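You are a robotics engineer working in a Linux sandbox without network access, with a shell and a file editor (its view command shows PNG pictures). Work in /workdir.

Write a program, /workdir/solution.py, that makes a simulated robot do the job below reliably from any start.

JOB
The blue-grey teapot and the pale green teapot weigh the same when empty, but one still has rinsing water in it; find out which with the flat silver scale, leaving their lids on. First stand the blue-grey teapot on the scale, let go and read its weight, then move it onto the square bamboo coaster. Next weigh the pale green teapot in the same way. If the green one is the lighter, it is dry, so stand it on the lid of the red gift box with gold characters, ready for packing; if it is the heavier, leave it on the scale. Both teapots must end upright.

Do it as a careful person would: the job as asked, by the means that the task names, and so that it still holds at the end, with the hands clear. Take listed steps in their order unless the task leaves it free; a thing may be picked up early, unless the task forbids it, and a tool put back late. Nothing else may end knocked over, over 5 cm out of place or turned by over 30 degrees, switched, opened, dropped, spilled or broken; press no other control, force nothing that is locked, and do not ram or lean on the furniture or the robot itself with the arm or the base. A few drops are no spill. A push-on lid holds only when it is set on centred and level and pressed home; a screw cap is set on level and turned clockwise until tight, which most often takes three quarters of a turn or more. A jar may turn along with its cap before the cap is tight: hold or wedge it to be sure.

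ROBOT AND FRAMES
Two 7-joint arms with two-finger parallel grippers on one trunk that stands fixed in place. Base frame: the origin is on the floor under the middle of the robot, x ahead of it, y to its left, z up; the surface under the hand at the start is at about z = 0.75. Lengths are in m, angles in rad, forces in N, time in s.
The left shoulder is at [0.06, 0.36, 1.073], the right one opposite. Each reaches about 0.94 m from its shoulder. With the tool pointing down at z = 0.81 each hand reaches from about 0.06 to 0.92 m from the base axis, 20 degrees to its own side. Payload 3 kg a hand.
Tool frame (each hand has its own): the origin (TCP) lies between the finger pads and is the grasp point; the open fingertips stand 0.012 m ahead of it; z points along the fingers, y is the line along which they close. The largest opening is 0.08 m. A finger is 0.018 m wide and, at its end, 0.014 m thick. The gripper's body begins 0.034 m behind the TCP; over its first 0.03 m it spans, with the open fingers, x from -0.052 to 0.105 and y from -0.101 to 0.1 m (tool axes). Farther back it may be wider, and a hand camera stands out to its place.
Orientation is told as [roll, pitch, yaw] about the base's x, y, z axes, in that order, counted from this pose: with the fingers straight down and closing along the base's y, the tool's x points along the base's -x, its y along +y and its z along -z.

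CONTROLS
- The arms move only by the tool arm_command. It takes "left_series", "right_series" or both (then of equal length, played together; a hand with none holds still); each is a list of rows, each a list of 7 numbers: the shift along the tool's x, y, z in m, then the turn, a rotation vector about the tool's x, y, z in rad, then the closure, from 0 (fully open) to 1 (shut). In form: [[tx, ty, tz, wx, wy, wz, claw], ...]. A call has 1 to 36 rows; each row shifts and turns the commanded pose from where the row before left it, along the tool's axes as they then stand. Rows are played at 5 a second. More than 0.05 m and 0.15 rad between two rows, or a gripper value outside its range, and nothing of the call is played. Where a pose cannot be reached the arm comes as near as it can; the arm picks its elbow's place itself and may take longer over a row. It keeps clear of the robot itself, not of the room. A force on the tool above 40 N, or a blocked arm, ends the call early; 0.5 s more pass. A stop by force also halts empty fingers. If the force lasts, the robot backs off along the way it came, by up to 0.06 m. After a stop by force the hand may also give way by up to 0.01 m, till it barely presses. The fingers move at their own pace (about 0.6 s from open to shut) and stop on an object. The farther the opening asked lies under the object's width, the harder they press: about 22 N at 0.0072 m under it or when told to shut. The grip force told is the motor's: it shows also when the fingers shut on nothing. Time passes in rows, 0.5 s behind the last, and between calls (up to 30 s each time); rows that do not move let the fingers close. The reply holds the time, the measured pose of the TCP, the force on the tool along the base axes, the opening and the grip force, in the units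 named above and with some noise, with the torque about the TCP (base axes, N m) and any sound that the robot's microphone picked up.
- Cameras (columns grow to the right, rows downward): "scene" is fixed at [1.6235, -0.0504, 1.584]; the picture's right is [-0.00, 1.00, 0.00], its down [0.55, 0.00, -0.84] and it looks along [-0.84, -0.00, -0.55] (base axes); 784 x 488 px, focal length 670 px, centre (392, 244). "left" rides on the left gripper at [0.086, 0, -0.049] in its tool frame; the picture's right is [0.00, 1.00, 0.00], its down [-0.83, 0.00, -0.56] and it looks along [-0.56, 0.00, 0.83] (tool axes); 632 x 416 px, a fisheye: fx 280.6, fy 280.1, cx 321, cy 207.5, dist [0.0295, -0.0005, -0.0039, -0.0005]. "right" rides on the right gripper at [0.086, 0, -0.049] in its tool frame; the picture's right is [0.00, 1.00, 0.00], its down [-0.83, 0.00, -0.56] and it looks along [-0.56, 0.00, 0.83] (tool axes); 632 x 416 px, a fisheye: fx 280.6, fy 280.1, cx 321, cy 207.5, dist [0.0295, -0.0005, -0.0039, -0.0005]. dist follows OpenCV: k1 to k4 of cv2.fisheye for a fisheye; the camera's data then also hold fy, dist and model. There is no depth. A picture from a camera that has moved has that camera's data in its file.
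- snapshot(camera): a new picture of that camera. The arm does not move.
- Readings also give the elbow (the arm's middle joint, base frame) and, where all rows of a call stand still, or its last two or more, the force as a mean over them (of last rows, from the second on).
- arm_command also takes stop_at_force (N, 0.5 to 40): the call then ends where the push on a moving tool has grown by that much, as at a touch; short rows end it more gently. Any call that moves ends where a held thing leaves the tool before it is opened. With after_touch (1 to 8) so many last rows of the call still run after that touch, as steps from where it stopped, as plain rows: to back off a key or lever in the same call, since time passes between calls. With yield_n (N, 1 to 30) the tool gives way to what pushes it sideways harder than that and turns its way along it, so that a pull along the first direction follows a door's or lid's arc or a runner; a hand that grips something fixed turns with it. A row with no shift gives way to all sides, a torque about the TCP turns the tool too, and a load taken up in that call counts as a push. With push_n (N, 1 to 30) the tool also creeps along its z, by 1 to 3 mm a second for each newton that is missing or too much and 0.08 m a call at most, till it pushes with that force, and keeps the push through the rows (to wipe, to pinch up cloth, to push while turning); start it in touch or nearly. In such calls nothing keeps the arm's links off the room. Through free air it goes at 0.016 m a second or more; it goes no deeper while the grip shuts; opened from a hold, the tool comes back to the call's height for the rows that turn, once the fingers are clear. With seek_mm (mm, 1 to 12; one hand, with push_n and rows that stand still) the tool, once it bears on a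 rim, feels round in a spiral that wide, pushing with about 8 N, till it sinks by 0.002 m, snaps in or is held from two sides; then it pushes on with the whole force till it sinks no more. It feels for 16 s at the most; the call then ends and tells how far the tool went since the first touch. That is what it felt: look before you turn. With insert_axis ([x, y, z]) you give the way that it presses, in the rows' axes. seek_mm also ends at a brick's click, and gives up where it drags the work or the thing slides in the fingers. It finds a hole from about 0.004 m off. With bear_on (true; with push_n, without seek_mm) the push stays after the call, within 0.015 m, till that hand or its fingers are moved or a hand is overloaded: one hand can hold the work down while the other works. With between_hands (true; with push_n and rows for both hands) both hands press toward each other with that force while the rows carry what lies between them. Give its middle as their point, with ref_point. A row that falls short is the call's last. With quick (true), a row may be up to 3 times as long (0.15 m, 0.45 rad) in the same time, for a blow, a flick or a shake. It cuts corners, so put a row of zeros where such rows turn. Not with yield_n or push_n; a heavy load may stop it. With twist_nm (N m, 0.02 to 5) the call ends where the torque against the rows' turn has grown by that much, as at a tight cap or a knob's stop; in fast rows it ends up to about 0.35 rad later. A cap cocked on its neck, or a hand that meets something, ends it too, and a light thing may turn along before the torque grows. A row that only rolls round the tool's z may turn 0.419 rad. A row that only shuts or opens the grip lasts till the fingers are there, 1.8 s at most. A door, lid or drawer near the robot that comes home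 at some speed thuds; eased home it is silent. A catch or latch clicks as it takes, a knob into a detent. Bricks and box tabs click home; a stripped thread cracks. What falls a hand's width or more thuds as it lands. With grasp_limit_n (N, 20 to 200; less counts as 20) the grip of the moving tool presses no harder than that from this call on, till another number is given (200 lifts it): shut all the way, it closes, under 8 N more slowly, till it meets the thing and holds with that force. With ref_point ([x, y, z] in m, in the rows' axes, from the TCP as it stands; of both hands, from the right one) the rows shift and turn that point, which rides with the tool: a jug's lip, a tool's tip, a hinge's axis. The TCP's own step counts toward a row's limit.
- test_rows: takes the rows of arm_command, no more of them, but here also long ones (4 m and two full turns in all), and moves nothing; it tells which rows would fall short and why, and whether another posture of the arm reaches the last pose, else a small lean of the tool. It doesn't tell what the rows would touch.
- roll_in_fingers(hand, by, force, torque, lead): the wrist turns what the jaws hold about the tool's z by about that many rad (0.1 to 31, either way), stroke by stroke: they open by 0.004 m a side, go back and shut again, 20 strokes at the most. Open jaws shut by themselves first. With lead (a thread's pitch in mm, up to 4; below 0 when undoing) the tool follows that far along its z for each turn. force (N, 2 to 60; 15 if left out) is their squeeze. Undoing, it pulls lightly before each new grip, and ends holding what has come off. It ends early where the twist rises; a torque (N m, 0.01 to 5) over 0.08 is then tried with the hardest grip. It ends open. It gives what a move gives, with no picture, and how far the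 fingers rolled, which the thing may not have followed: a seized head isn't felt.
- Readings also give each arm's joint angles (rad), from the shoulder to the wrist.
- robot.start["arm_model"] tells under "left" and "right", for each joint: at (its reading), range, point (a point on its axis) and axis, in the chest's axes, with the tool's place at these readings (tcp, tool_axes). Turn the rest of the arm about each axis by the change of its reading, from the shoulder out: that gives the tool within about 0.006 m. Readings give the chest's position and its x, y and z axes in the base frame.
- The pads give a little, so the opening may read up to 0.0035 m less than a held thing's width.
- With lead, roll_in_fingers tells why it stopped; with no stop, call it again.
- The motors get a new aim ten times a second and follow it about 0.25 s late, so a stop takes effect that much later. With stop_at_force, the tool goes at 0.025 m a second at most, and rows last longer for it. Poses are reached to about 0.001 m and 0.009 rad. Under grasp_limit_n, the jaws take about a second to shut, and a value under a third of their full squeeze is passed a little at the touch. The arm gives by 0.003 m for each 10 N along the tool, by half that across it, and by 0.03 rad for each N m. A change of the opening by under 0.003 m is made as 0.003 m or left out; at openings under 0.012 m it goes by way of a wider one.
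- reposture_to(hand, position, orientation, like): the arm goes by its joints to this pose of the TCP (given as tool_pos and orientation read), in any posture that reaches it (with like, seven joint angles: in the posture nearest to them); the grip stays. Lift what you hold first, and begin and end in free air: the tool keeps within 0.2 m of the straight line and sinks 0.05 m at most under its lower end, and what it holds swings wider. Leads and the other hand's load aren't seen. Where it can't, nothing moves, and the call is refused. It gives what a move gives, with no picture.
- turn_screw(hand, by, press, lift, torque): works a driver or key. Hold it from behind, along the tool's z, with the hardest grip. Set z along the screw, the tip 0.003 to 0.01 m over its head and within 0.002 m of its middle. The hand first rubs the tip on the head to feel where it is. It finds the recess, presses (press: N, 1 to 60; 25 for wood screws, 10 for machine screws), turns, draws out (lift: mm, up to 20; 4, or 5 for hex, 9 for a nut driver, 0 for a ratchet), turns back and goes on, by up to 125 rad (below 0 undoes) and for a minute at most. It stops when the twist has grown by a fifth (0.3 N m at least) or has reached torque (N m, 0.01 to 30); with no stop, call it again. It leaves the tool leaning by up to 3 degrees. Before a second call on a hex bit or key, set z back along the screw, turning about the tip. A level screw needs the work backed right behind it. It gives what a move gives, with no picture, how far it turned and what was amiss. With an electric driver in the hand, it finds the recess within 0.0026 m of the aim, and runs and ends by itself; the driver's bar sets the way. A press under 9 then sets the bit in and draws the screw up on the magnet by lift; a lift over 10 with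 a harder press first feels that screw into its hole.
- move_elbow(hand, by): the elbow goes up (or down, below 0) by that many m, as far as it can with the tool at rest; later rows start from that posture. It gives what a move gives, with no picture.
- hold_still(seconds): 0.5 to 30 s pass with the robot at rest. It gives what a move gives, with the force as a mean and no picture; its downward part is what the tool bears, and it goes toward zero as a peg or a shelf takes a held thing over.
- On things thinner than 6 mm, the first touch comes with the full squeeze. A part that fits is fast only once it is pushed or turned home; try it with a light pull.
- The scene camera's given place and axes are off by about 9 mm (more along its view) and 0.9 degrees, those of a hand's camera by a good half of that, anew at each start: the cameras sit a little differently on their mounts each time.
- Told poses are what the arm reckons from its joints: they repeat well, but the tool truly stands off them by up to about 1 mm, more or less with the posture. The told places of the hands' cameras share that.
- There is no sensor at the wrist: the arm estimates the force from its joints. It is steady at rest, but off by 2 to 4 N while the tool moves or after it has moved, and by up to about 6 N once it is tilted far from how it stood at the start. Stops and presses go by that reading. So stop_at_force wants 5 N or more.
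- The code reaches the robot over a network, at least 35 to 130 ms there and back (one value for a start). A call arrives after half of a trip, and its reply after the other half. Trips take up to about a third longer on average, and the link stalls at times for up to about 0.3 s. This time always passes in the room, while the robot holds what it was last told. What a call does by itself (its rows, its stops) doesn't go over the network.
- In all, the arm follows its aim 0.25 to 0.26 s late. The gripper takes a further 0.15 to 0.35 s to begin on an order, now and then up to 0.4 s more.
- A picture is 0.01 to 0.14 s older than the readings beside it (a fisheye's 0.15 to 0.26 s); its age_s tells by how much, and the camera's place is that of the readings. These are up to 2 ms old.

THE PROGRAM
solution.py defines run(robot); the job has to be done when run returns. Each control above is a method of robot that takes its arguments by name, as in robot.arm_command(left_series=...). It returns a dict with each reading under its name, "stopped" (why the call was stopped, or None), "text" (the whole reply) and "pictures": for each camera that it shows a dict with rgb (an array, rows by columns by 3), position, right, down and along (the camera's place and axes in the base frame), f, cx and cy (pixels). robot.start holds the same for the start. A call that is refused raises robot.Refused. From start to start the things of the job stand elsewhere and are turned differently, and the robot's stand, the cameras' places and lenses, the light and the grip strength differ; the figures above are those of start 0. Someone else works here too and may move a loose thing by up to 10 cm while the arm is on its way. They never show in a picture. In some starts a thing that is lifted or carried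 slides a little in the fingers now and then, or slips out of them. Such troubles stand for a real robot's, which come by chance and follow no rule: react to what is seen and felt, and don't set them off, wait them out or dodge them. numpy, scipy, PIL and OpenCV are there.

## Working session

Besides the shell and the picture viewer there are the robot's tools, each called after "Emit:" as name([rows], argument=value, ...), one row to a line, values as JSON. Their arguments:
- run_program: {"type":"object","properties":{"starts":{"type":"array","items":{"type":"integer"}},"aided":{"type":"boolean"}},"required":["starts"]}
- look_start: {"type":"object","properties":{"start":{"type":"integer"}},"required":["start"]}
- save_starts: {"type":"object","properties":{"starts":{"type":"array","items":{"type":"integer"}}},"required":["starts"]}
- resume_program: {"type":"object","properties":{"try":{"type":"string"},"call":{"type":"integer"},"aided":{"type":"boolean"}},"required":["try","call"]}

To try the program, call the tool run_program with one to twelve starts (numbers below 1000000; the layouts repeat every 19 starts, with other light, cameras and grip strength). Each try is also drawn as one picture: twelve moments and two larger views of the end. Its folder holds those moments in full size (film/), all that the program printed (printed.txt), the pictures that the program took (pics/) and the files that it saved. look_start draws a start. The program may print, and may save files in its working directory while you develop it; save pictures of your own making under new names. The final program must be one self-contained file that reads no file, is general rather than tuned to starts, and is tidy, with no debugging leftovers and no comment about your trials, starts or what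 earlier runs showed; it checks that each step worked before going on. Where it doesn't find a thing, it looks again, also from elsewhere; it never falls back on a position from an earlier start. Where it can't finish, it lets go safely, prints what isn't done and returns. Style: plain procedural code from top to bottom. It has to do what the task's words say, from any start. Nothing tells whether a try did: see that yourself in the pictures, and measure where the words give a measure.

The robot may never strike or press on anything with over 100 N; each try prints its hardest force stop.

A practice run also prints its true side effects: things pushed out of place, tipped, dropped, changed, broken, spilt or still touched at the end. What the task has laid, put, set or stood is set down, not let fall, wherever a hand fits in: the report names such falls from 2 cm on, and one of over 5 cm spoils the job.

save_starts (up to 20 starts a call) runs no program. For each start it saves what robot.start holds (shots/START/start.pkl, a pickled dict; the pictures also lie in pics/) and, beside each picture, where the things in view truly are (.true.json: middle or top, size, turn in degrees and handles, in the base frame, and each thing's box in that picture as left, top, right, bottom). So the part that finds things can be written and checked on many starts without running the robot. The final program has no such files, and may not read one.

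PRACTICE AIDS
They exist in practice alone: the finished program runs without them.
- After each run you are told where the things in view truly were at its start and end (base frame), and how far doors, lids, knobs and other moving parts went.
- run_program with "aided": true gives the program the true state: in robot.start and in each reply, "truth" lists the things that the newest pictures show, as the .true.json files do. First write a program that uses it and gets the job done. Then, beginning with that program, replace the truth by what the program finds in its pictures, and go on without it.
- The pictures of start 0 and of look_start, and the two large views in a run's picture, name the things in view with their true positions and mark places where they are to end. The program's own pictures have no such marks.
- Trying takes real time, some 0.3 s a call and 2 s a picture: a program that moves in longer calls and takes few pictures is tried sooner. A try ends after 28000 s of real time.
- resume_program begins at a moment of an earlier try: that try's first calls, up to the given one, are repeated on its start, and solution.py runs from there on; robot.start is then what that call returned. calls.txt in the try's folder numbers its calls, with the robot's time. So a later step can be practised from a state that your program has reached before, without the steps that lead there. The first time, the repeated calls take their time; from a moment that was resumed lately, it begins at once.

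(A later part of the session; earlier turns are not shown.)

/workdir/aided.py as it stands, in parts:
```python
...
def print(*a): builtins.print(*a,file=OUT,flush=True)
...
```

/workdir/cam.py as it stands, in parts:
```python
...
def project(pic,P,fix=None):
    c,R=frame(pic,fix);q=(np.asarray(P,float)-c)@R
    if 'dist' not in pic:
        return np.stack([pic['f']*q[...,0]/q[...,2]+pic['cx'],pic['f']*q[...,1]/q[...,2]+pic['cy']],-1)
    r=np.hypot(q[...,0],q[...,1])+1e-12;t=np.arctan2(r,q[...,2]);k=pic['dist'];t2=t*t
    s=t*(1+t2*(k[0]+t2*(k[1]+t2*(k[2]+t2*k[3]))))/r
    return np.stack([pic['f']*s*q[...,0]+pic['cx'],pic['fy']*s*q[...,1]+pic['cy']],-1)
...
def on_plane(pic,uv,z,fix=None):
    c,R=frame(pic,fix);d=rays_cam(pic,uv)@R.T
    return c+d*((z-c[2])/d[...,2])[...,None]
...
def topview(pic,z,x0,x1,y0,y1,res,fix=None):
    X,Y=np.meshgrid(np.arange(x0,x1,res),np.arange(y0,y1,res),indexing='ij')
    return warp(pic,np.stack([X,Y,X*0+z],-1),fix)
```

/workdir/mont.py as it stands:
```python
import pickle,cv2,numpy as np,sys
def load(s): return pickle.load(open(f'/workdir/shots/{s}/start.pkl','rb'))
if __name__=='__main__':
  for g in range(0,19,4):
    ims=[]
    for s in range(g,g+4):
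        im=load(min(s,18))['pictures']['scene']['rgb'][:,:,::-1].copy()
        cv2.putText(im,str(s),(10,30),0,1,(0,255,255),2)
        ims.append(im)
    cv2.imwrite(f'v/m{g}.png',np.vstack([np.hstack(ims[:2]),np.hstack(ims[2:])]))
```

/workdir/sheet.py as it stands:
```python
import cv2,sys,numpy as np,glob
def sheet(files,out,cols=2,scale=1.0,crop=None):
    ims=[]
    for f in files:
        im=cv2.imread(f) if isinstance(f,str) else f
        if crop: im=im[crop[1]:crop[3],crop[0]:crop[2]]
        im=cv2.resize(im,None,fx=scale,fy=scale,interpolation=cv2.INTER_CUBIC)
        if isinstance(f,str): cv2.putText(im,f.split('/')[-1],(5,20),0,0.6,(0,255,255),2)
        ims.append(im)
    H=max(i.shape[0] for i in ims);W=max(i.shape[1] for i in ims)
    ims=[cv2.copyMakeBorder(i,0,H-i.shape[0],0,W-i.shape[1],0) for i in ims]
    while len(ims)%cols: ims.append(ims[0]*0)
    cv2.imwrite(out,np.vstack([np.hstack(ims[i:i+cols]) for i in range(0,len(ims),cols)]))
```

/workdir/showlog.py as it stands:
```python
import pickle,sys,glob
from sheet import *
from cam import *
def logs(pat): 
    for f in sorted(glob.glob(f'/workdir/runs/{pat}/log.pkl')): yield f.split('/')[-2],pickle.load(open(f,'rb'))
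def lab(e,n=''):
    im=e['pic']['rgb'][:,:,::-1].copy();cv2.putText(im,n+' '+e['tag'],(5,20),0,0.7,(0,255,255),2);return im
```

View /workdir/v/a.png

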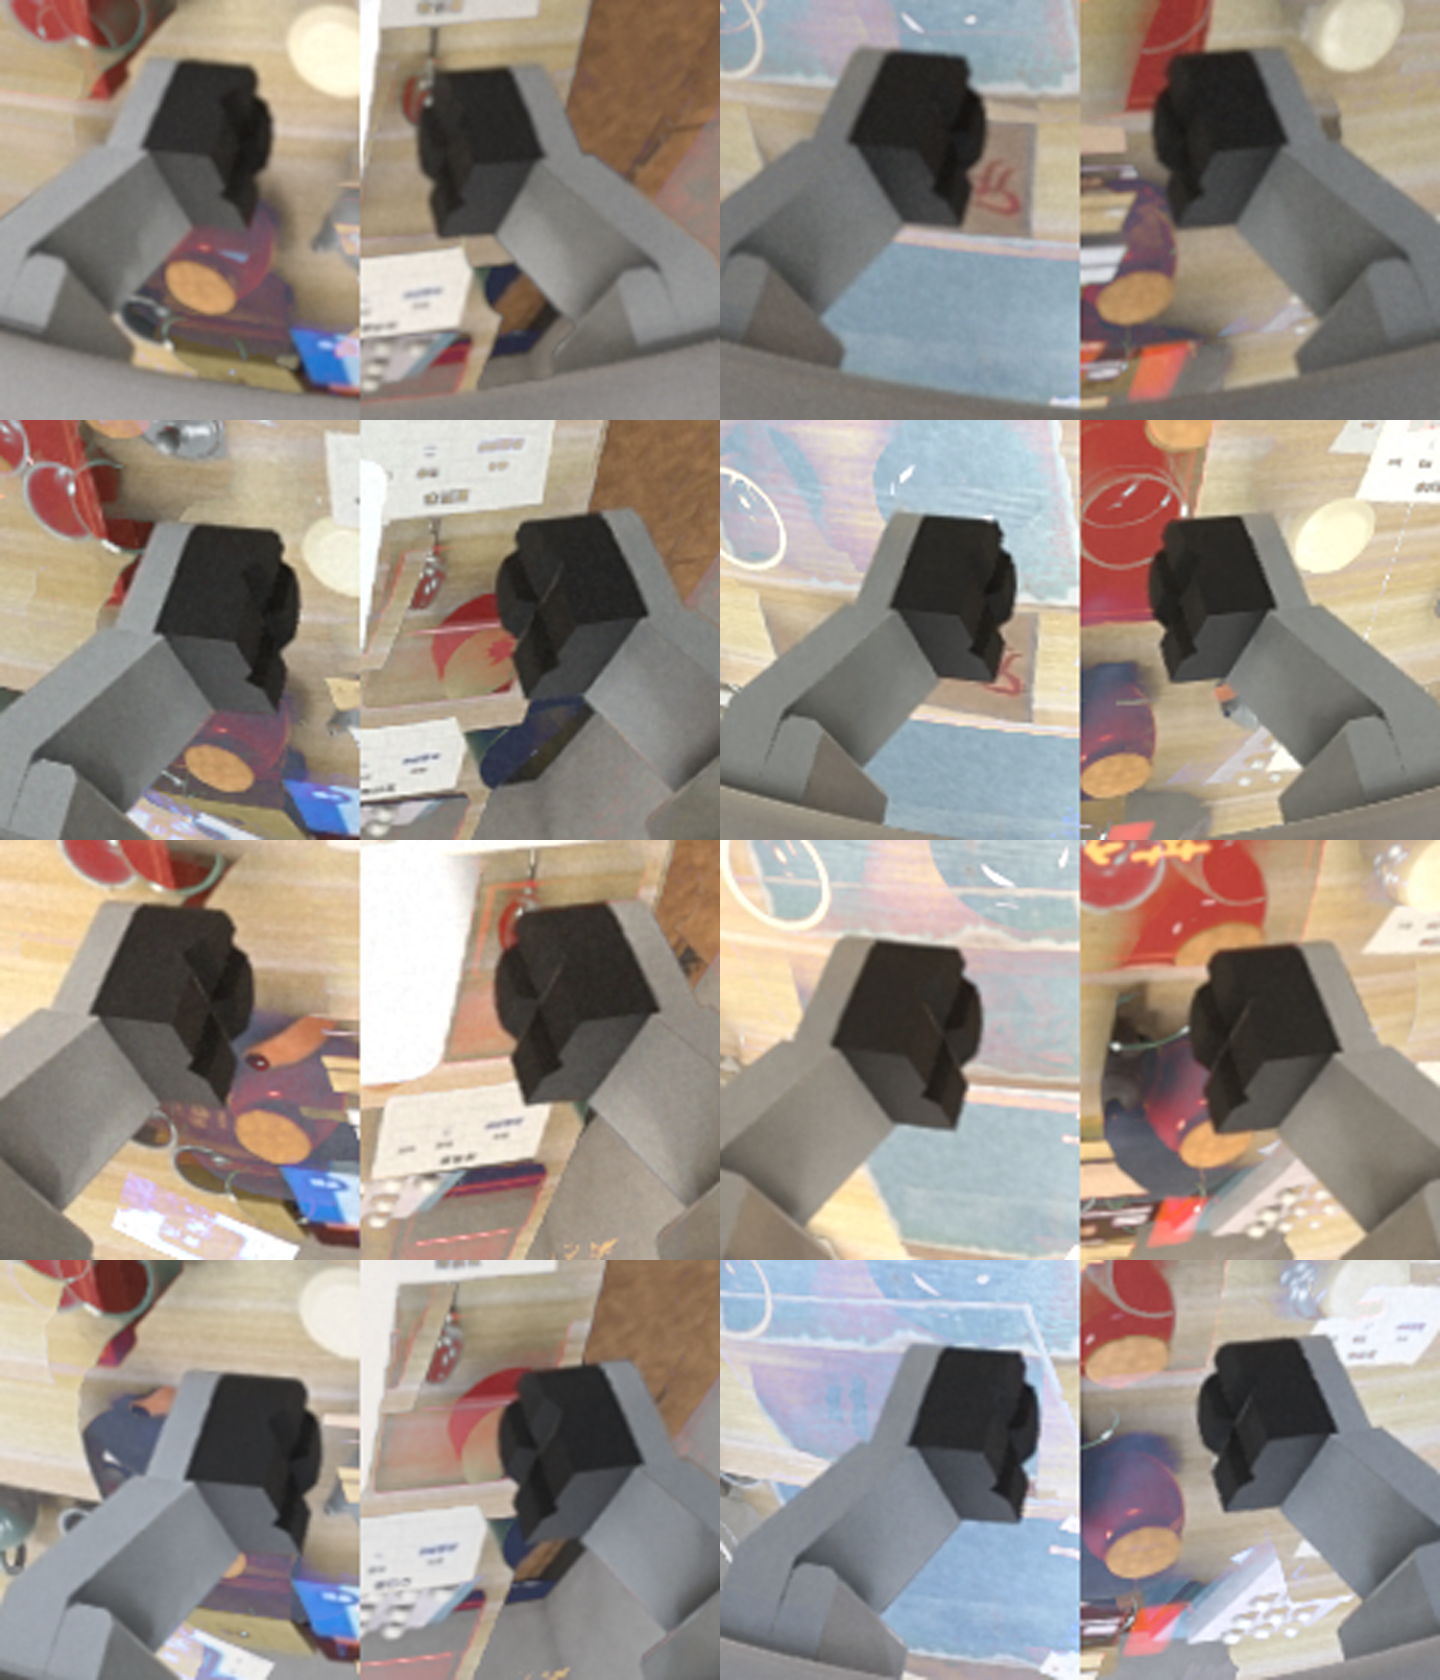

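```bash
cd /workdir && cat > calfit.py <<'E'
from showlog import *
from scipy.ndimage import map_coordinates
np.set_printoptions(precision=2,suppress=True,linewidth=200)
def toolpose(r,h): return np.array(r[h+'_tool_pos']),Rot.from_euler('xyz',r[h+'_orientation']).as_matrix()@np.diag([-1.,1,-1])
def potpose(T,n):
    t=T[n];a=np.radians(t['yaw']+180);c=np.array(t['centre'])-np.array([np.cos(a),np.sin(a),0])*(0.009 if n=='blue' else 0.010);c[2]=t['foot_top_z'][0];return c,a
def ringpts(pic,c,z,fix):
    res=0.0004;W=0.045
    im=topview(pic,z,c[0]-W,c[0]+W,c[1]-W,c[1]+W,res,fix)
    g=np.log(cv2.cvtColor(im,cv2.COLOR_RGB2GRAY).astype(np.float32)+10)
    d=cv2.morphologyEx(cv2.GaussianBlur(g,(0,0),1),cv2.MORPH_BLACKHAT,cv2.getStructuringElement(cv2.MORPH_ELLIPSE,(9,9)))
    d=np.minimum(d,0.2);best=None
    for rr in np.arange(0.022,0.0251,0.0005):
        k=np.zeros((141,141),np.float32);cv2.circle(k,(70*16,70*16),int(rr/res*16),1,2,cv2.LINE_8,4);k/=k.sum()
        s=cv2.filter2D(d,-1,k,borderType=cv2.BORDER_CONSTANT);i=np.unravel_index(s.argmax(),s.shape)
        if best is None or s[i]>best[0]: best=(s[i],i,rr)
    sc,i,rr=best
    a=np.linspace(0,2*np.pi,72,endpoint=False);t=np.arange(-4,4.01,0.25);R=rr/res+t[None]
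    prof=map_coordinates(cv2.GaussianBlur(g,(0,0),0.8),[i[0]+R*np.cos(a)[:,None],i[1]+R*np.sin(a)[:,None]],order=3)
    j=prof.argmin(1);ok=(j>2)&(j<len(t)-3);rad=(rr/res+t[j])*res
    P=np.stack([c[0]-W+i[0]*res+rad*np.cos(a),c[1]-W+i[1]*res+rad*np.sin(a),a*0+z],-1)[ok]
    return project(pic,P,fix),im,sc
if __name__=='__main__':
  D={};ims=[]
  for n,L in logs('00[67]*'):
    for h in('left','right'):
        obs=[]
        for e in L:
            tg=e['tag'].split()
            if e['cam']==h and tg[0] in('look','pre','up','after','open') and e['T'][tg[1]]['tilt']==0:
                c,a=potpose(e['T'],tg[1])
                lid=[t for t in e['truth'] if t['name']=='teapot lid' and np.linalg.norm(np.array(t['centre'][:2])-c[:2])<0.01]
                if not lid: continue
                c[:2]=lid[0]['centre'][:2]
                obs.append((e,c+[0,0,0.056 if tg[1]=='blue' else 0.058],tg[1]))
        x=np.r_[np.zeros(6),0,0.0235]
        for it in range(2):
            pts=[ringpts(e['pic'],c,c[2]+x[6],x[:6]) for e,c,_ in obs]
            def res(x): return np.concatenate([(np.linalg.norm(on_plane(e['pic'],p[0],c[2]+x[6],x[:6])[:,:2]-c[:2],axis=1)-x[7])*1000/3 for (e,c,_),p in zip(obs,pts)]+[x[:3]/0.004*0.3,x[3:6]/0.007*0.3,[x[6]/0.001*0.3]])
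            r=least_squares(res,x,loss='soft_l1',f_scale=0.1,x_scale=0.005);x=r.x
        print(n,h,len(obs),x*1000,round(np.median(abs(r.fun))*3,2),round(min(p[2] for p in pts),3))
        D[n,h]=x
        ims+=[p[1][:,:,::-1].copy() for p in pts[:2]]
  pickle.dump(D,open('truefix.pkl','wb'));sheet(ims,'v/a.png',8,0.8)
E
python calfit.py
```

```text
006_start0 left 10 [  6.1    6.53 -10.86  25.25  -5.35  -0.7   -0.    23.64] 0.51 0.04
006_start0 right 12 [-0.44  5.03 -4.81 -3.59  7.58 -6.38 -0.85 24.05] 0.34 0.06
006_start13 left 10 [ -0.84   0.9    3.28   3.19 -14.82  27.92  -1.65  23.84] 0.25 0.054Traceback (most recent call last):
  File "/workdir/calfit.py", line 41, in <module>
    print(n,h,len(obs),x*1000,round(np.median(abs(r.fun))*3,2),round(min(p[2] for p in pts),3))
                                                                     ~~~^^^^^^^^^^^^^^^^^^^
ValueError: min() iterable argument is empty
```

View /workdir/v/a.png

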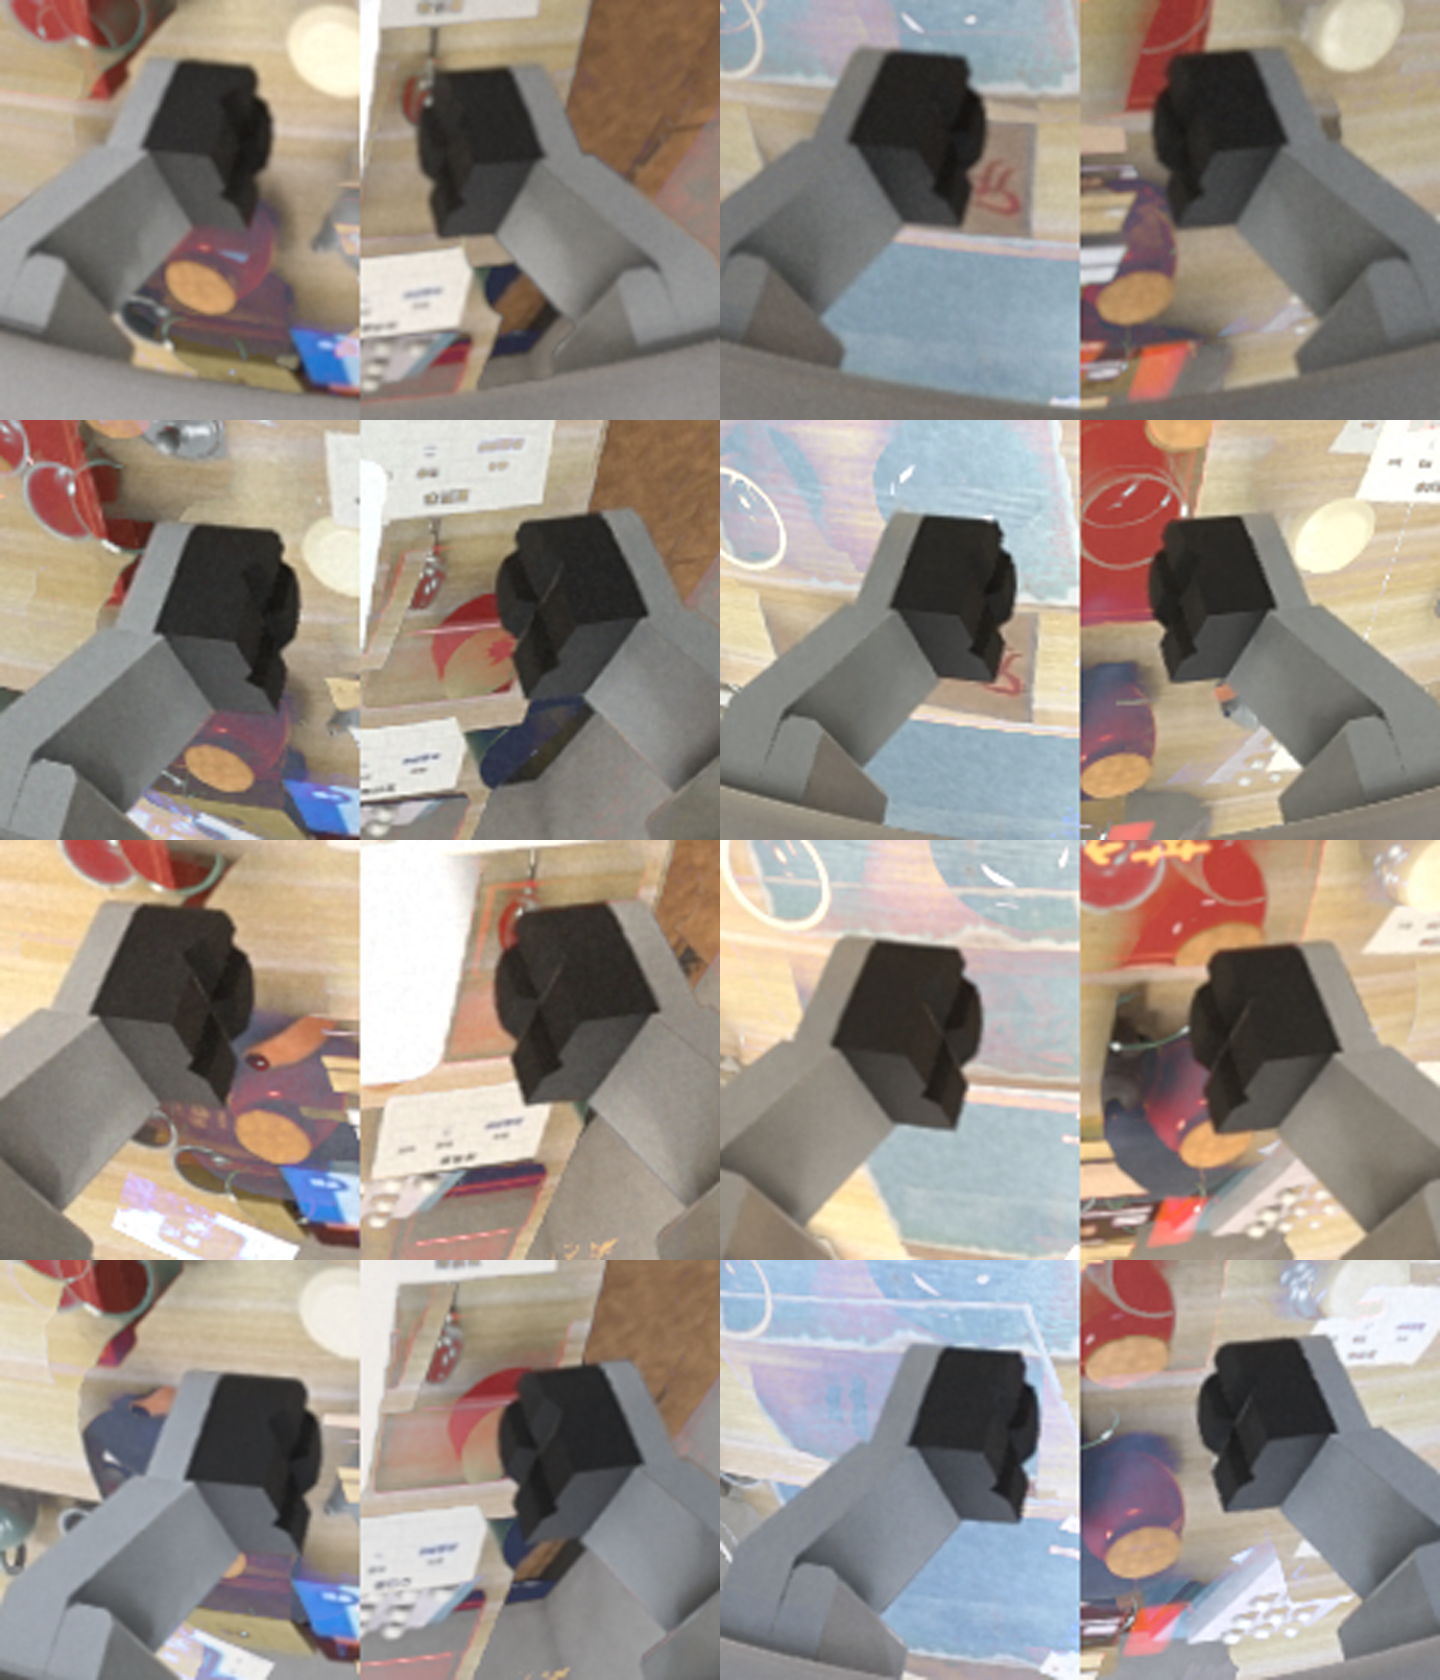

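```bash
cd /workdir && cat > padfit.py <<'E'
from showlog import *
from calfit import toolpose,potpose,ringpts
from mont import load
from scipy.optimize import minimize
def sample(g,uv):
    uv=uv.astype(np.float32);sh=uv.shape[:-1];uv=uv.reshape(-1,sh[-1],2)
    return cv2.remap(g,uv[...,0],uv[...,1],cv2.INTER_LINEAR).reshape(sh)
def outline(m,side):
    x0,x1,y1,z0,z1=m
    C=np.array([[x1,0.043,z1],[x1,y1,z1],[x1,y1,z0],[x0,y1,z0],[x0,0.043,z0]])*[1,side,1]
    s=np.linspace(0.15,0.85,10)[:,None,None]
    return C[:-1]+s*(C[1:]-C[:-1])      # 10,4,3
def edge(pic,m,side,fix,p,R):
    uv=project(pic,outline(m,side)@R.T+p,fix);t=uv[-1]-uv[0];t/=np.linalg.norm(t,axis=1,keepdims=True)
    n=np.broadcast_to(np.stack([-t[:,1],t[:,0]],1)*-side,uv.shape)
    return uv.reshape(-1,2),n.reshape(-1,2)
def calib(g,pic,p,R,m):
    fix=np.zeros(6)
    for reach,step,w in((24,1,2),(2,0.2,1.2),(1,0.1,1.2)):
        d=np.arange(-reach,reach+1e-6,step);S=np.stack(np.meshgrid(d,d),-1).reshape(-1,1,2);tg=[];sc=[]
        for side in(-1,1):
            uv,n=edge(pic,m,side,fix,p,R)
            s=np.minimum(sample(g,uv+S+w*n)-sample(g,uv+S-w*n),40).mean(1) if reach>3 else (sample(g,uv+S+w*n)-sample(g,uv+S-w*n)).mean(1)
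            tg.append(uv.mean(0)+S[s.argmax(),0]);sc.append(s.max())
        f=lambda x:np.r_[np.concatenate([edge(pic,m,s,x,p,R)[0].mean(0)-t for s,t in zip((-1,1),tg)])/0.2,x[:3]/0.003,x[3:]/0.006]
        fix=least_squares(f,fix,x_scale=0.005).x
    return fix,sc
def sets():
    for n,L in logs('00[67]*'):
        for h in('left','right'):
            E=[e for e in L if e['cam']==h and e['tag'] in('start','survey')]
            g=cv2.GaussianBlur(np.max([e['pic']['rgb'].mean(-1) for e in E],0).astype(np.float32),(0,0),0.7)
            yield n,h,L,g,E[0]['pic'],*toolpose(E[0]['r'],h)
if __name__=='__main__':
    S=list(sets());m=np.array([-0.009,0.009,0.0505,-0.006,0.012]);ims=[]
    for it in range(3):
        F=[calib(g,pic,p,R,m) for n,h,L,g,pic,p,R in S]
        print(m*1000,'mean fix',np.mean([f[0] for f in F],0)*1000,'sd',np.std([f[0] for f in F],0)*1000,np.min([f[1] for f in F]),np.mean([f[1] for f in F]))
        def cost(mm):
            return -np.mean([(sample(g,(uv+1.2*nn)[None])-sample(g,(uv-1.2*nn)[None])).mean() for (n,h,L,g,pic,p,R),f in zip(S,F) for side in(-1,1) for uv,nn in[edge(pic,mm/1000,side,f[0],p,R)]])
        m=minimize(cost,m*1000,method='Powell',options=dict(xtol=0.02,ftol=1e-3)).x/1000
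    for (n,h,L,g,pic,p,R),f in list(zip(S,F))[:6]:
        im=cv2.cvtColor(cv2.resize(g,None,fx=3,fy=3).astype(np.uint8),cv2.COLOR_GRAY2BGR)
        for side in(-1,1):
            for u in edge(pic,m,side,f[0],p,R)[0]: cv2.circle(im,tuple(int(v) for v in (u+0.5)*3),1,(0,0,255),-1)
        ims.append(np.hstack([im[810:1100,450:720],im[810:1100,1200:1470]]))
    sheet(ims,'v/a.png',3)
E
python padfit.py
```

```text
[-9.   9.  50.5 -6.  12. ] mean fix [-0.95 -1.62 -1.33  0.36  2.49  6.78] sd [ 3.5   3.77  5.58  1.5   7.25 15.43] 24.873316 42.789543
[-10.01   9.33  50.37  -5.72  11.64] mean fix [-0.86 -1.78 -1.41  0.4   2.08  5.94] sd [ 3.38  3.85  5.57  1.55  7.25 14.72] 24.641314 46.142704
[-10.08   9.33  50.36  -5.69  11.63] mean fix [-0.86 -1.78 -1.36  0.41  2.29  6.4 ] sd [ 3.4   3.82  5.65  1.54  7.31 14.69] 24.58462 46.17235
```

View /workdir/v/a.png

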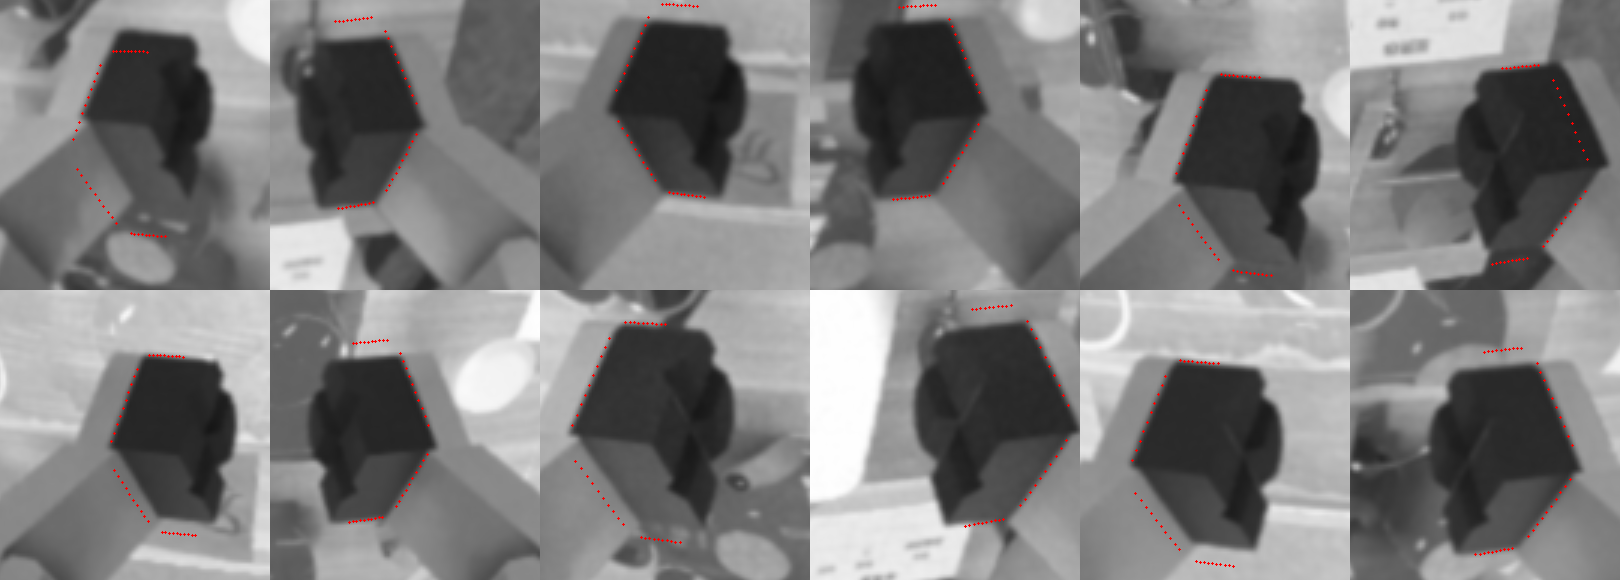

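```bash
cd /workdir && cat > t.py <<'E'
from padfit import *
S=list(sets())
n,h,L,g,pic,p,R=S[1]
uv=np.array([[187.3,276.7],[172.7,307.3],[192.3,334],[446,276.7],[459.7,307.3],[441.7,335]])-0.5
def f(x):
    x0,x1,y1,z0,z1=x[:5]
    C=np.array([[x1,y1,z1],[x1,y1,z0],[x0,y1,z0]]);C=np.r_[C*[1,-1,1],C]
    return np.r_[(project(pic,C@R.T+p,x[5:])-uv).ravel()/0.5,x[5:8]/0.003,x[8:]/0.006,(x0+x1)/0.0002,(z1-0.0115)/0.0005]
x=least_squares(f,np.r_[-0.009,0.009,0.0505,-0.006,0.012,np.zeros(6)],x_scale=0.005).x
print(x*1000,f(x))
m=x[:5];ims=[]
for it in range(3):
    F=[calib(g,pic,p,R,m) for n,h,L,g,pic,p,R in S]
    print(m*1000,'mean fix',np.mean([f[0] for f in F],0)*1000,'sd',np.std([f[0] for f in F],0)*1000,np.min([f[1] for f in F]),np.mean([f[1] for f in F]))
    def cost(mm):
        return -np.mean([(sample(g,(uv+1.2*nn)[None])-sample(g,(uv-1.2*nn)[None])).mean() for (n,h,L,g,pic,p,R),f in zip(S,F) for side in(-1,1) for uv,nn in[edge(pic,mm/1000,side,f[0],p,R)]])
    m=minimize(cost,m*1000,method='Powell',options=dict(xtol=0.02,ftol=1e-3)).x/1000
for (n,h,L,g,pic,p,R),f in list(zip(S,F))[:6]:
    im=cv2.cvtColor(cv2.resize(g,None,fx=3,fy=3).astype(np.uint8),cv2.COLOR_GRAY2BGR)
    for side in(-1,1):
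        for u in edge(pic,m,side,f[0],p,R)[0]: cv2.circle(im,tuple(int(v) for v in (u+0.5)*3),1,(0,0,255),-1)
    ims.append(np.hstack([im[810:1100,450:720],im[810:1100,1200:1470]]))
sheet(ims,'v/a.png',3,0.8)
E
python t.py
```

```text
[-9.32  9.32 48.33 -2.69 11.58  1.81  3.59 -1.17 -6.86  1.18  3.4 ] [-0.96 -0.34  2.42 -0.97 -1.65  1.36  0.84 -0.34 -1.89  0.04  1.29  0.58  0.6   1.2  -0.39 -1.14  0.2   0.57  0.03  0.17]
[-9.32  9.32 48.33 -2.69 11.58] mean fix [-1.13 -1.21  3.48  0.99 -0.25  0.81] sd [3.21 3.46 5.28 1.46 2.41 4.61] 20.114483 64.19563
[-9.36  9.32 48.33 -2.67 11.58] mean fix [-1.13 -1.21  3.48  0.99 -0.26  0.79] sd [3.2  3.46 5.29 1.46 2.44 4.66] 20.1669 64.22477
[-9.4   9.31 48.33 -2.67 11.58] mean fix [-1.13 -1.2   3.48  0.99 -0.25  0.8 ] sd [3.2  3.47 5.28 1.46 2.4  4.57] 20.144331 64.21172
```

View /workdir/v/a.png

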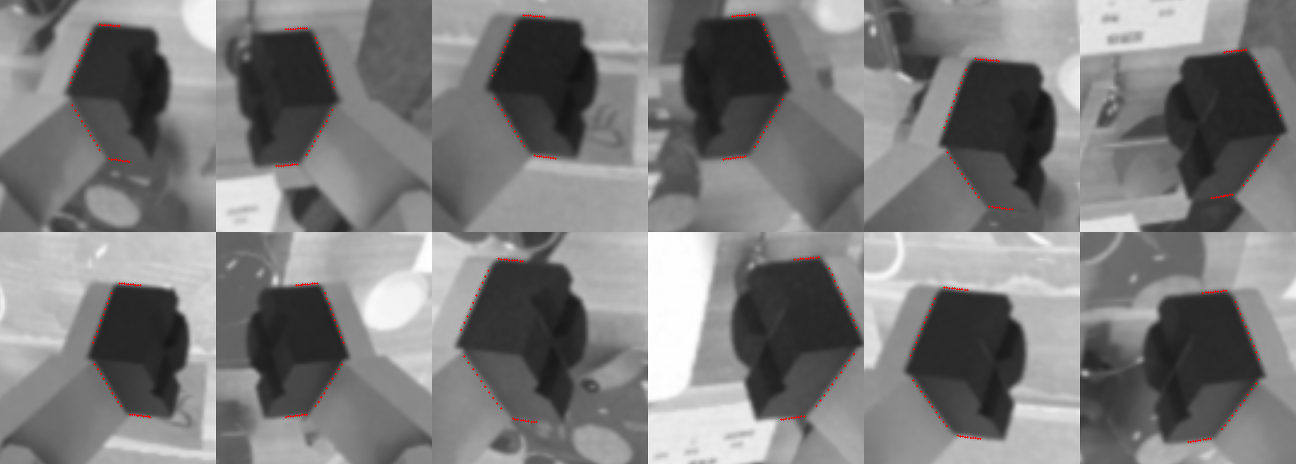

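```bash
cd /workdir && cat > t.py <<'E'
from padfit import *
S=list(sets());m=np.array([-9.36,9.32,48.33,-2.67,11.58])/1000
F=[calib(g,pic,p,R,m) for n,h,L,g,pic,p,R in S]
print([ (s[0],s[1],np.round(f[1])) for s,f in zip(S,F) if min(f[1])<45])
O=[]
for k,((n,h,L,g,pic,p,R),f) in enumerate(zip(S,F)):
    for e in L:
        tg=e['tag'].split()
        if e['cam']==h and tg[0] in('look','pre','up','after') and e['T'][tg[1]]['tilt']==0:
            c,a=potpose(e['T'],tg[1])
            lid=[t for t in e['truth'] if t['name']=='teapot lid' and np.linalg.norm(np.array(t['centre'][:2])-c[:2])<0.01]
            if not lid: continue
            c[:2]=lid[0]['centre'][:2];c[2]+=0.056 if tg[1]=='blue' else 0.058
            uv,im,sc=ringpts(e['pic'],c,c[2],f[0])
            O.append((k,tg[0],tg[1],e['pic'],uv,c,toolpose(e['r'],h)[1][:,0],sc))
pickle.dump((O,F,[s[:2]+s[3:] for s in S]),open('ringobs.pkl','wb'))
def circ(P):
    r=least_squares(lambda x:(np.linalg.norm(P-x[:2],axis=1)-x[2])*1000,np.r_[P.mean(0),0.0235],loss='cauchy',f_scale=0.3,x_scale=0.001);return r.x
import collections
E=collections.defaultdict(list)
for k,tg,nm,pic,uv,c,ax,sc in O:
    x=circ(on_plane(pic,uv,c[2],F[k][0])[:,:2]);u=ax[:2]/np.linalg.norm(ax[:2]);d=x[:2]-c[:2]
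    E[tg,nm].append([d@u*1000,(u[0]*d[1]-u[1]*d[0])*1000,x[2]*1000,sc*100])
for k,v in E.items(): print(k,len(v),np.median(v,0),np.std(v,0),np.min(v,0),np.max(v,0))
E
python t.py
```

```text
[('007_start15', 'left', array([57., 36.], dtype=float32)), ('007_start23', 'left', array([63., 37.], dtype=float32)), ('007_start29', 'left', array([20., 49.], dtype=float32)), ('007_start3', 'left', array([49., 30.], dtype=float32)), ('007_start8', 'left', array([76., 38.], dtype=float32))]
('look', 'blue') 22 [ 2.32  1.   23.32 15.92] [1.46 1.41 0.19 2.12] [-1.35 -1.82 23.08 11.46] [ 4.23  4.36 23.92 18.49]
('pre', 'blue') 22 [ 5.16  0.49 22.96 10.8 ] [1.6  1.26 0.37 1.99] [ 0.98 -2.06 22.7   6.28] [ 7.96  3.4  24.15 14.71]
('up', 'blue') 21 [ 5.08  0.48 22.9  11.27] [1.21 1.02 0.31 2.09] [ 1.4  -1.8  22.64  6.98] [ 7.58  3.05 24.02 14.46]
('after', 'blue') 21 [ 2.25  0.73 23.35 15.13] [1.11 1.18 0.14 3.26] [-1.23 -1.83 23.21  7.03] [ 3.88  3.81 23.92 18.34]
('look', 'green') 23 [ 2.46 -0.27 23.48 15.85] [1.38 1.54 0.13 2.5 ] [ 0.55 -3.01 23.18  8.43] [ 5.31  2.42 23.68 18.89]
('pre', 'green') 23 [ 5.01 -0.06 23.06 11.46] [1.39 1.53 0.21 2.51] [ 2.27 -2.73 22.55  7.48] [ 7.31  2.53 23.5  15.94]
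('up', 'green') 19 [ 5.41  0.11 22.99 10.74] [0.96 1.13 0.19 1.7 ] [ 3.25 -1.5  22.73  8.09] [ 7.02  2.36 23.43 14.46]
('after', 'green') 19 [ 2.99  0.08 23.42 15.51] [0.92 1.14 0.12 1.94] [ 0.82 -1.8  23.17 11.18] [ 4.8   2.22 23.7  18.08]
```

```bash
cd /workdir && cat > t.py <<'E'
from padfit import *
import collections
O,F,S=pickle.load(open('ringobs.pkl','rb'));m0=np.array([-9.36,9.32,48.33,-2.67,11.58])/1000
TG=[[edge(pic,m0,s,f[0],p,R)[0].mean(0) for s in(-1,1)] for (n,h,g,pic,p,R),f in zip(S,F)]
def fixes(m,st=0.0035,sr=0.006):
    out=[]
    for (n,h,g,pic,p,R),tg in zip(S,TG):
        f=lambda x:np.r_[np.concatenate([edge(pic,m,s,x,p,R)[0].mean(0)-t for s,t in zip((-1,1),tg)])/0.3,x[:3]/st,x[3:]/sr]
        out.append(least_squares(f,np.zeros(6),x_scale=0.005).x)
    return np.array(out)
def circ(P):
    w=np.ones(len(P))
    for _ in range(4):
        x=np.linalg.lstsq(np.c_[2*P,np.ones(len(P))]*w[:,None],(P**2).sum(1)*w,rcond=None)[0];r=np.sqrt(x[2]+x[:2]@x[:2]);w=1/np.sqrt(1+((np.linalg.norm(P-x[:2],axis=1)-r)/0.0003)**2)
    return np.r_[x[:2],r]
def errs(m,dz=0,**k):
    FX=fixes(m,**k);E=collections.defaultdict(list);K=collections.defaultdict(list)
    for k,tg,nm,pic,uv,c,ax,sc in O:
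        x=circ(on_plane(pic,uv,c[2]+dz,FX[k])[:,:2]-c[:2]);u=ax[:2]/np.linalg.norm(ax[:2]);d=x[:2]
        v=[d@u*1000,(u[0]*d[1]-u[1]*d[0])*1000,x[2]*1000]
        E['far' if tg in('look','after') else 'near'].append(v)
        if tg in('pre','up'):K[S[k][:2]].append(v)
    print(m*1000,dz,'meanfix',FX.mean(0)*1000,FX.std(0)*1000)
    for k,v in E.items(): print('  ',k,len(v),np.median(v,0),np.std(v,0))
    return K
for m in([-9.36,9.32,48.33,-6.2,8.05],[-9.36,9.32,50,-6,9],[-9.36,9.32,49,-5,9.5]):
    K=errs(np.array(m)/1000)
K=errs(np.array([-9.36,9.32,48.33,-6.2,8.05])/1000,sr=0.01)
for k,v in K.items(): print(k,np.mean(v,0),np.std(v,0))
E
python t.py
```

```text
[-9.36  9.32 48.33 -6.2   8.05] 0 meanfix [-1.14  0.69  0.62 -0.1  -0.14  0.69] [3.25 3.49 5.28 1.08 2.14 4.3 ]
   far 85 [-0.31  0.35 23.89] [1.21 1.43 0.16]
   near 85 [ 0.13  0.29 23.92] [1.27 1.34 0.26]
[-9.36  9.32 50.   -6.    9.  ] 0 meanfix [-1.16 -0.66 -1.28  0.01 -0.14  0.69] [3.34 3.57 5.42 1.11 2.15 4.3 ]
   far 85 [ 0.97  0.36 24.06] [1.18 1.42 0.17]
   near 85 [ 1.15  0.31 24.11] [1.27 1.32 0.27]
[-9.36  9.32 49.   -5.    9.5 ] 0 meanfix [-1.15 -0.45  0.75  0.2  -0.14  0.69] [3.29 3.52 5.33 1.09 2.15 4.3 ]
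   far 85 [ 1.02  0.36 23.81] [1.21 1.42 0.16]
   near 85 [ 2.17  0.31 23.72] [1.27 1.32 0.27]
[-9.36  9.32 48.33 -6.2   8.05] 0 meanfix [-1.07  0.66  0.61 -0.27 -0.71  1.  ] [3.04 3.37 5.23 2.86 3.15 4.76]
   far 85 [-0.39  0.44 23.9 ] [1.28 1.42 0.16]
   near 85 [ 0.09  0.33 23.93] [1.35 1.33 0.28]
('006_start0', 'left') [-3.32  1.67 24.4 ] [1.33 0.38 0.12]
('006_start0', 'right') [-0.36 -0.81 23.95] [0.62 0.57 0.04]
('006_start13', 'left') [-0.61  1.37 23.98] [0.52 0.24 0.05]
('006_start5', 'left') [-0.41 -0.29 23.88] [0.61 0.36 0.08]
('006_start5', 'right') [-0.64 -0.87 23.84] [1.14 0.26 0.06]
('007_start1', 'left') [-0.53  1.02 23.9 ] [0.85 0.83 0.06]
('007_start1', 'right') [ 0.42  0.77 23.7 ] [0.42 0.98 0.04]
('007_start13', 'left') [-0.67  1.11 23.98] [0.44 0.24 0.04]
('007_start13', 'right') [ 0.49  2.05 24.11] [0. 0. 0.]
('007_start15', 'left') [ 1.5   1.17 23.82] [0.4  0.71 0.13]
('007_start15', 'right') [ 2.42  1.9  24.02] [0.1  0.5  0.07]
('007_start17', 'left') [ 0.44 -0.75 23.67] [0.6  0.55 0.15]
('007_start17', 'right') [-1.27 -1.02 24.09] [1.24 1.03 0.11]
('007_start23', 'left') [-0.66  0.68 23.94] [0.92 0.35 0.24]
('007_start23', 'right') [-1.53  0.98 24.02] [0.35 0.25 0.03]
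('007_start29', 'left') [ 0.33  3.35 24.98] [0.15 0.12 0.14]
('007_start29', 'right') [ 1.75  1.7  23.95] [0. 0. 0.]
('007_start3', 'left') [ 0.09 -0.56 23.66] [0.72 0.94 0.11]
('007_start3', 'right') [ 0.73 -1.93 24.12] [0.79 0.69 0.03]
('007_start8', 'left') [ 0.89 -0.24 23.75] [1.04 0.32 0.06]
('007_start8', 'right') [ 0.2   1.09 23.98] [1.28 0.99 0.04]
```

```bash
cd /workdir && cat > t.py <<'E'
from showlog import *
np.set_printoptions(precision=2,suppress=True,linewidth=220)
def chroma(rgb):
    l=np.log(rgb.astype(np.float32)+8);return np.stack([l[...,0]-l[...,2],l[...,1]-(l[...,0]+l[...,2])/2,l.mean(-1)],-1)
for n,L in list(logs('007*'))[:5]:
  for h in('left','right'):
    out=[]
    for e in L:
        if e['cam']==h and e['tag'].split()[0] in('start','survey','look','display','after'):
            p=e['pic'];c=np.array(e['T']['small gift box lid']['centre'])+[0.14,0.16,0];c[2]=.75
            uv=project(p,c)
            t=np.median(chroma(topview(p,0.75,c[0]-.01,c[0]+.01,c[1]-.02,c[1]+.02,0.002)).reshape(-1,3),0) if 80<uv[0]<560 and 10<uv[1]<270 else None
            if t is not None: out.append(e['tag'][:2]+str(t))
    print(n,h,*out)
    print('    hand',*[np.median(chroma(e['pic']['rgb'][412:416,200:440]).reshape(-1,3),0)[2].round(2) for e in L if e['cam']==h][:14])
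E
python t.py
```

```text
007_start1 left st[0.19 0.02 5.27] su[0.2  0.02 5.05] af[0.19 0.02 5.35] lo[0.19 0.02 5.32]
    hand 5.1 4.73 4.47 5.01 4.57 4.54 4.6 4.7 4.87 4.86 4.86 4.71 4.68 4.82
007_start1 right st[ 0.14 -0.02  5.29] su[0.13 0.01 5.07]
    hand 4.91 4.91 4.9 5.02 5.23 5.2 5.26 5.24 5.17 4.99 4.93 4.86 5.03 4.99
007_start13 left st[0.26 0.04 5.19] su[0.27 0.04 5.02] af[0.27 0.04 5.28] lo[0.26 0.04 5.21]
    hand 4.97 4.63 4.22 4.8 4.68 4.69 4.76 4.72 4.85 4.67 4.77 4.6 4.67 4.74
007_start13 right st[0.33 0.05 5.16] su[0.34 0.06 5.11]
    hand 4.75 4.73 4.84 5.23 5.19 5.21 5.3 5.24 5.21
007_start15 left st[0.3  0.05 5.26] su[0.3  0.06 5.11] lo[0.25 0.06 4.87] af[0.28 0.05 5.28] lo[0.27 0.05 5.29] af[0.27 0.04 5.21]
    hand 5.07 4.64 4.57 4.87 4.98 4.71 4.64 4.73 4.92 4.83 4.71 4.67 4.53 4.4
007_start15 right st[0.36 0.03 5.2 ] su[0.36 0.05 4.94] af[0.35 0.06 4.94]
    hand 5.07 5.19 4.84 5.16 4.99 4.12 4.57 4.64 4.68 4.67 4.54 3.87 4.8 4.98
007_start17 left st[0.33 0.05 5.28] su[0.32 0.04 5.19] af[0.34 0.05 5.32] lo[0.34 0.05 5.28] lo[0.31 0.05 5.37] af[0.33 0.05 5.32] lo[0.32 0.05 5.36]
    hand 5.15 4.71 4.57 4.97 4.86 4.89 4.98 4.93 4.96 4.96 4.91 4.86 4.95 4.97
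007_start17 right st[ 0.98 -0.28  4.63] su[0.38 0.04 5.17] af[0.34 0.03 5.17]
    hand 5.1 5.36 4.71 4.93 5.1 4.59 4.68 4.7 4.67 4.91 4.8 4.99 4.84 4.52
007_start23 left st[0.39 0.02 5.19] su[0.43 0.03 4.98] af[0.39 0.02 5.24] lo[0.39 0.02 5.19]
    hand 5.06 5.22 4.3 4.86 4.8 4.77 4.79 4.76 4.82 4.8 4.76 4.74 4.65 4.76
007_start23 right st[0.22 0.04 5.23] su[0.25 0.04 4.98]
    hand 5.12 5.2 4.56 5.08 4.93 4.92 4.97 4.97 4.96 4.81 4.76 4.86 4.8 5.13
```

```bash
cd /workdir && cat > t.py <<'E'
from showlog import *
for n,L in logs('007_start8'):
    ims=[lab(e) for e in L if e['cam']!='scene']
    tags=[e['tag'] for e in L if e['cam']!='scene']
    print(list(enumerate(tags)))
    sheet([ims[i] for i in (6,7,12,18,19,24,29,30,35)],'v/a.png',3,0.8)
E
python t.py
```

```text
[(0, 'start'), (1, 'start'), (2, 'survey'), (3, 'survey'), (4, 'survey'), (5, 'survey'), (6, 'look blue'), (7, 'pre blue'), (8, 'down blue'), (9, 'shut blue'), (10, 'lift blue'), (11, 'high blue'), (12, 'over blue'), (13, 'low blue'), (14, 'open blue'), (15, 'up blue'), (16, 'after blue'), (17, 'display'), (18, 'look blue'), (19, 'pre blue'), (20, 'down blue'), (21, 'shut blue'), (22, 'lift blue'), (23, 'high blue'), (24, 'over blue'), (25, 'low blue'), (26, 'open blue'), (27, 'up blue'), (28, 'after blue'), (29, 'look green'), (30, 'pre green'), (31, 'down green'), (32, 'shut green'), (33, 'lift green'), (34, 'high green'), (35, 'over green'), (36, 'low green'), (37, 'open green'), (38, 'up green'), (39, 'after green'), (40, 'display'), (41, 'look green'), (42, 'pre green'), (43, 'down green'), (44, 'shut green'), (45, 'lift green'), (46, 'high green'), (47, 'over green'), (48, 'low green'), (49, 'open green'), (50, 'up green'), (51, 'after green')]
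```

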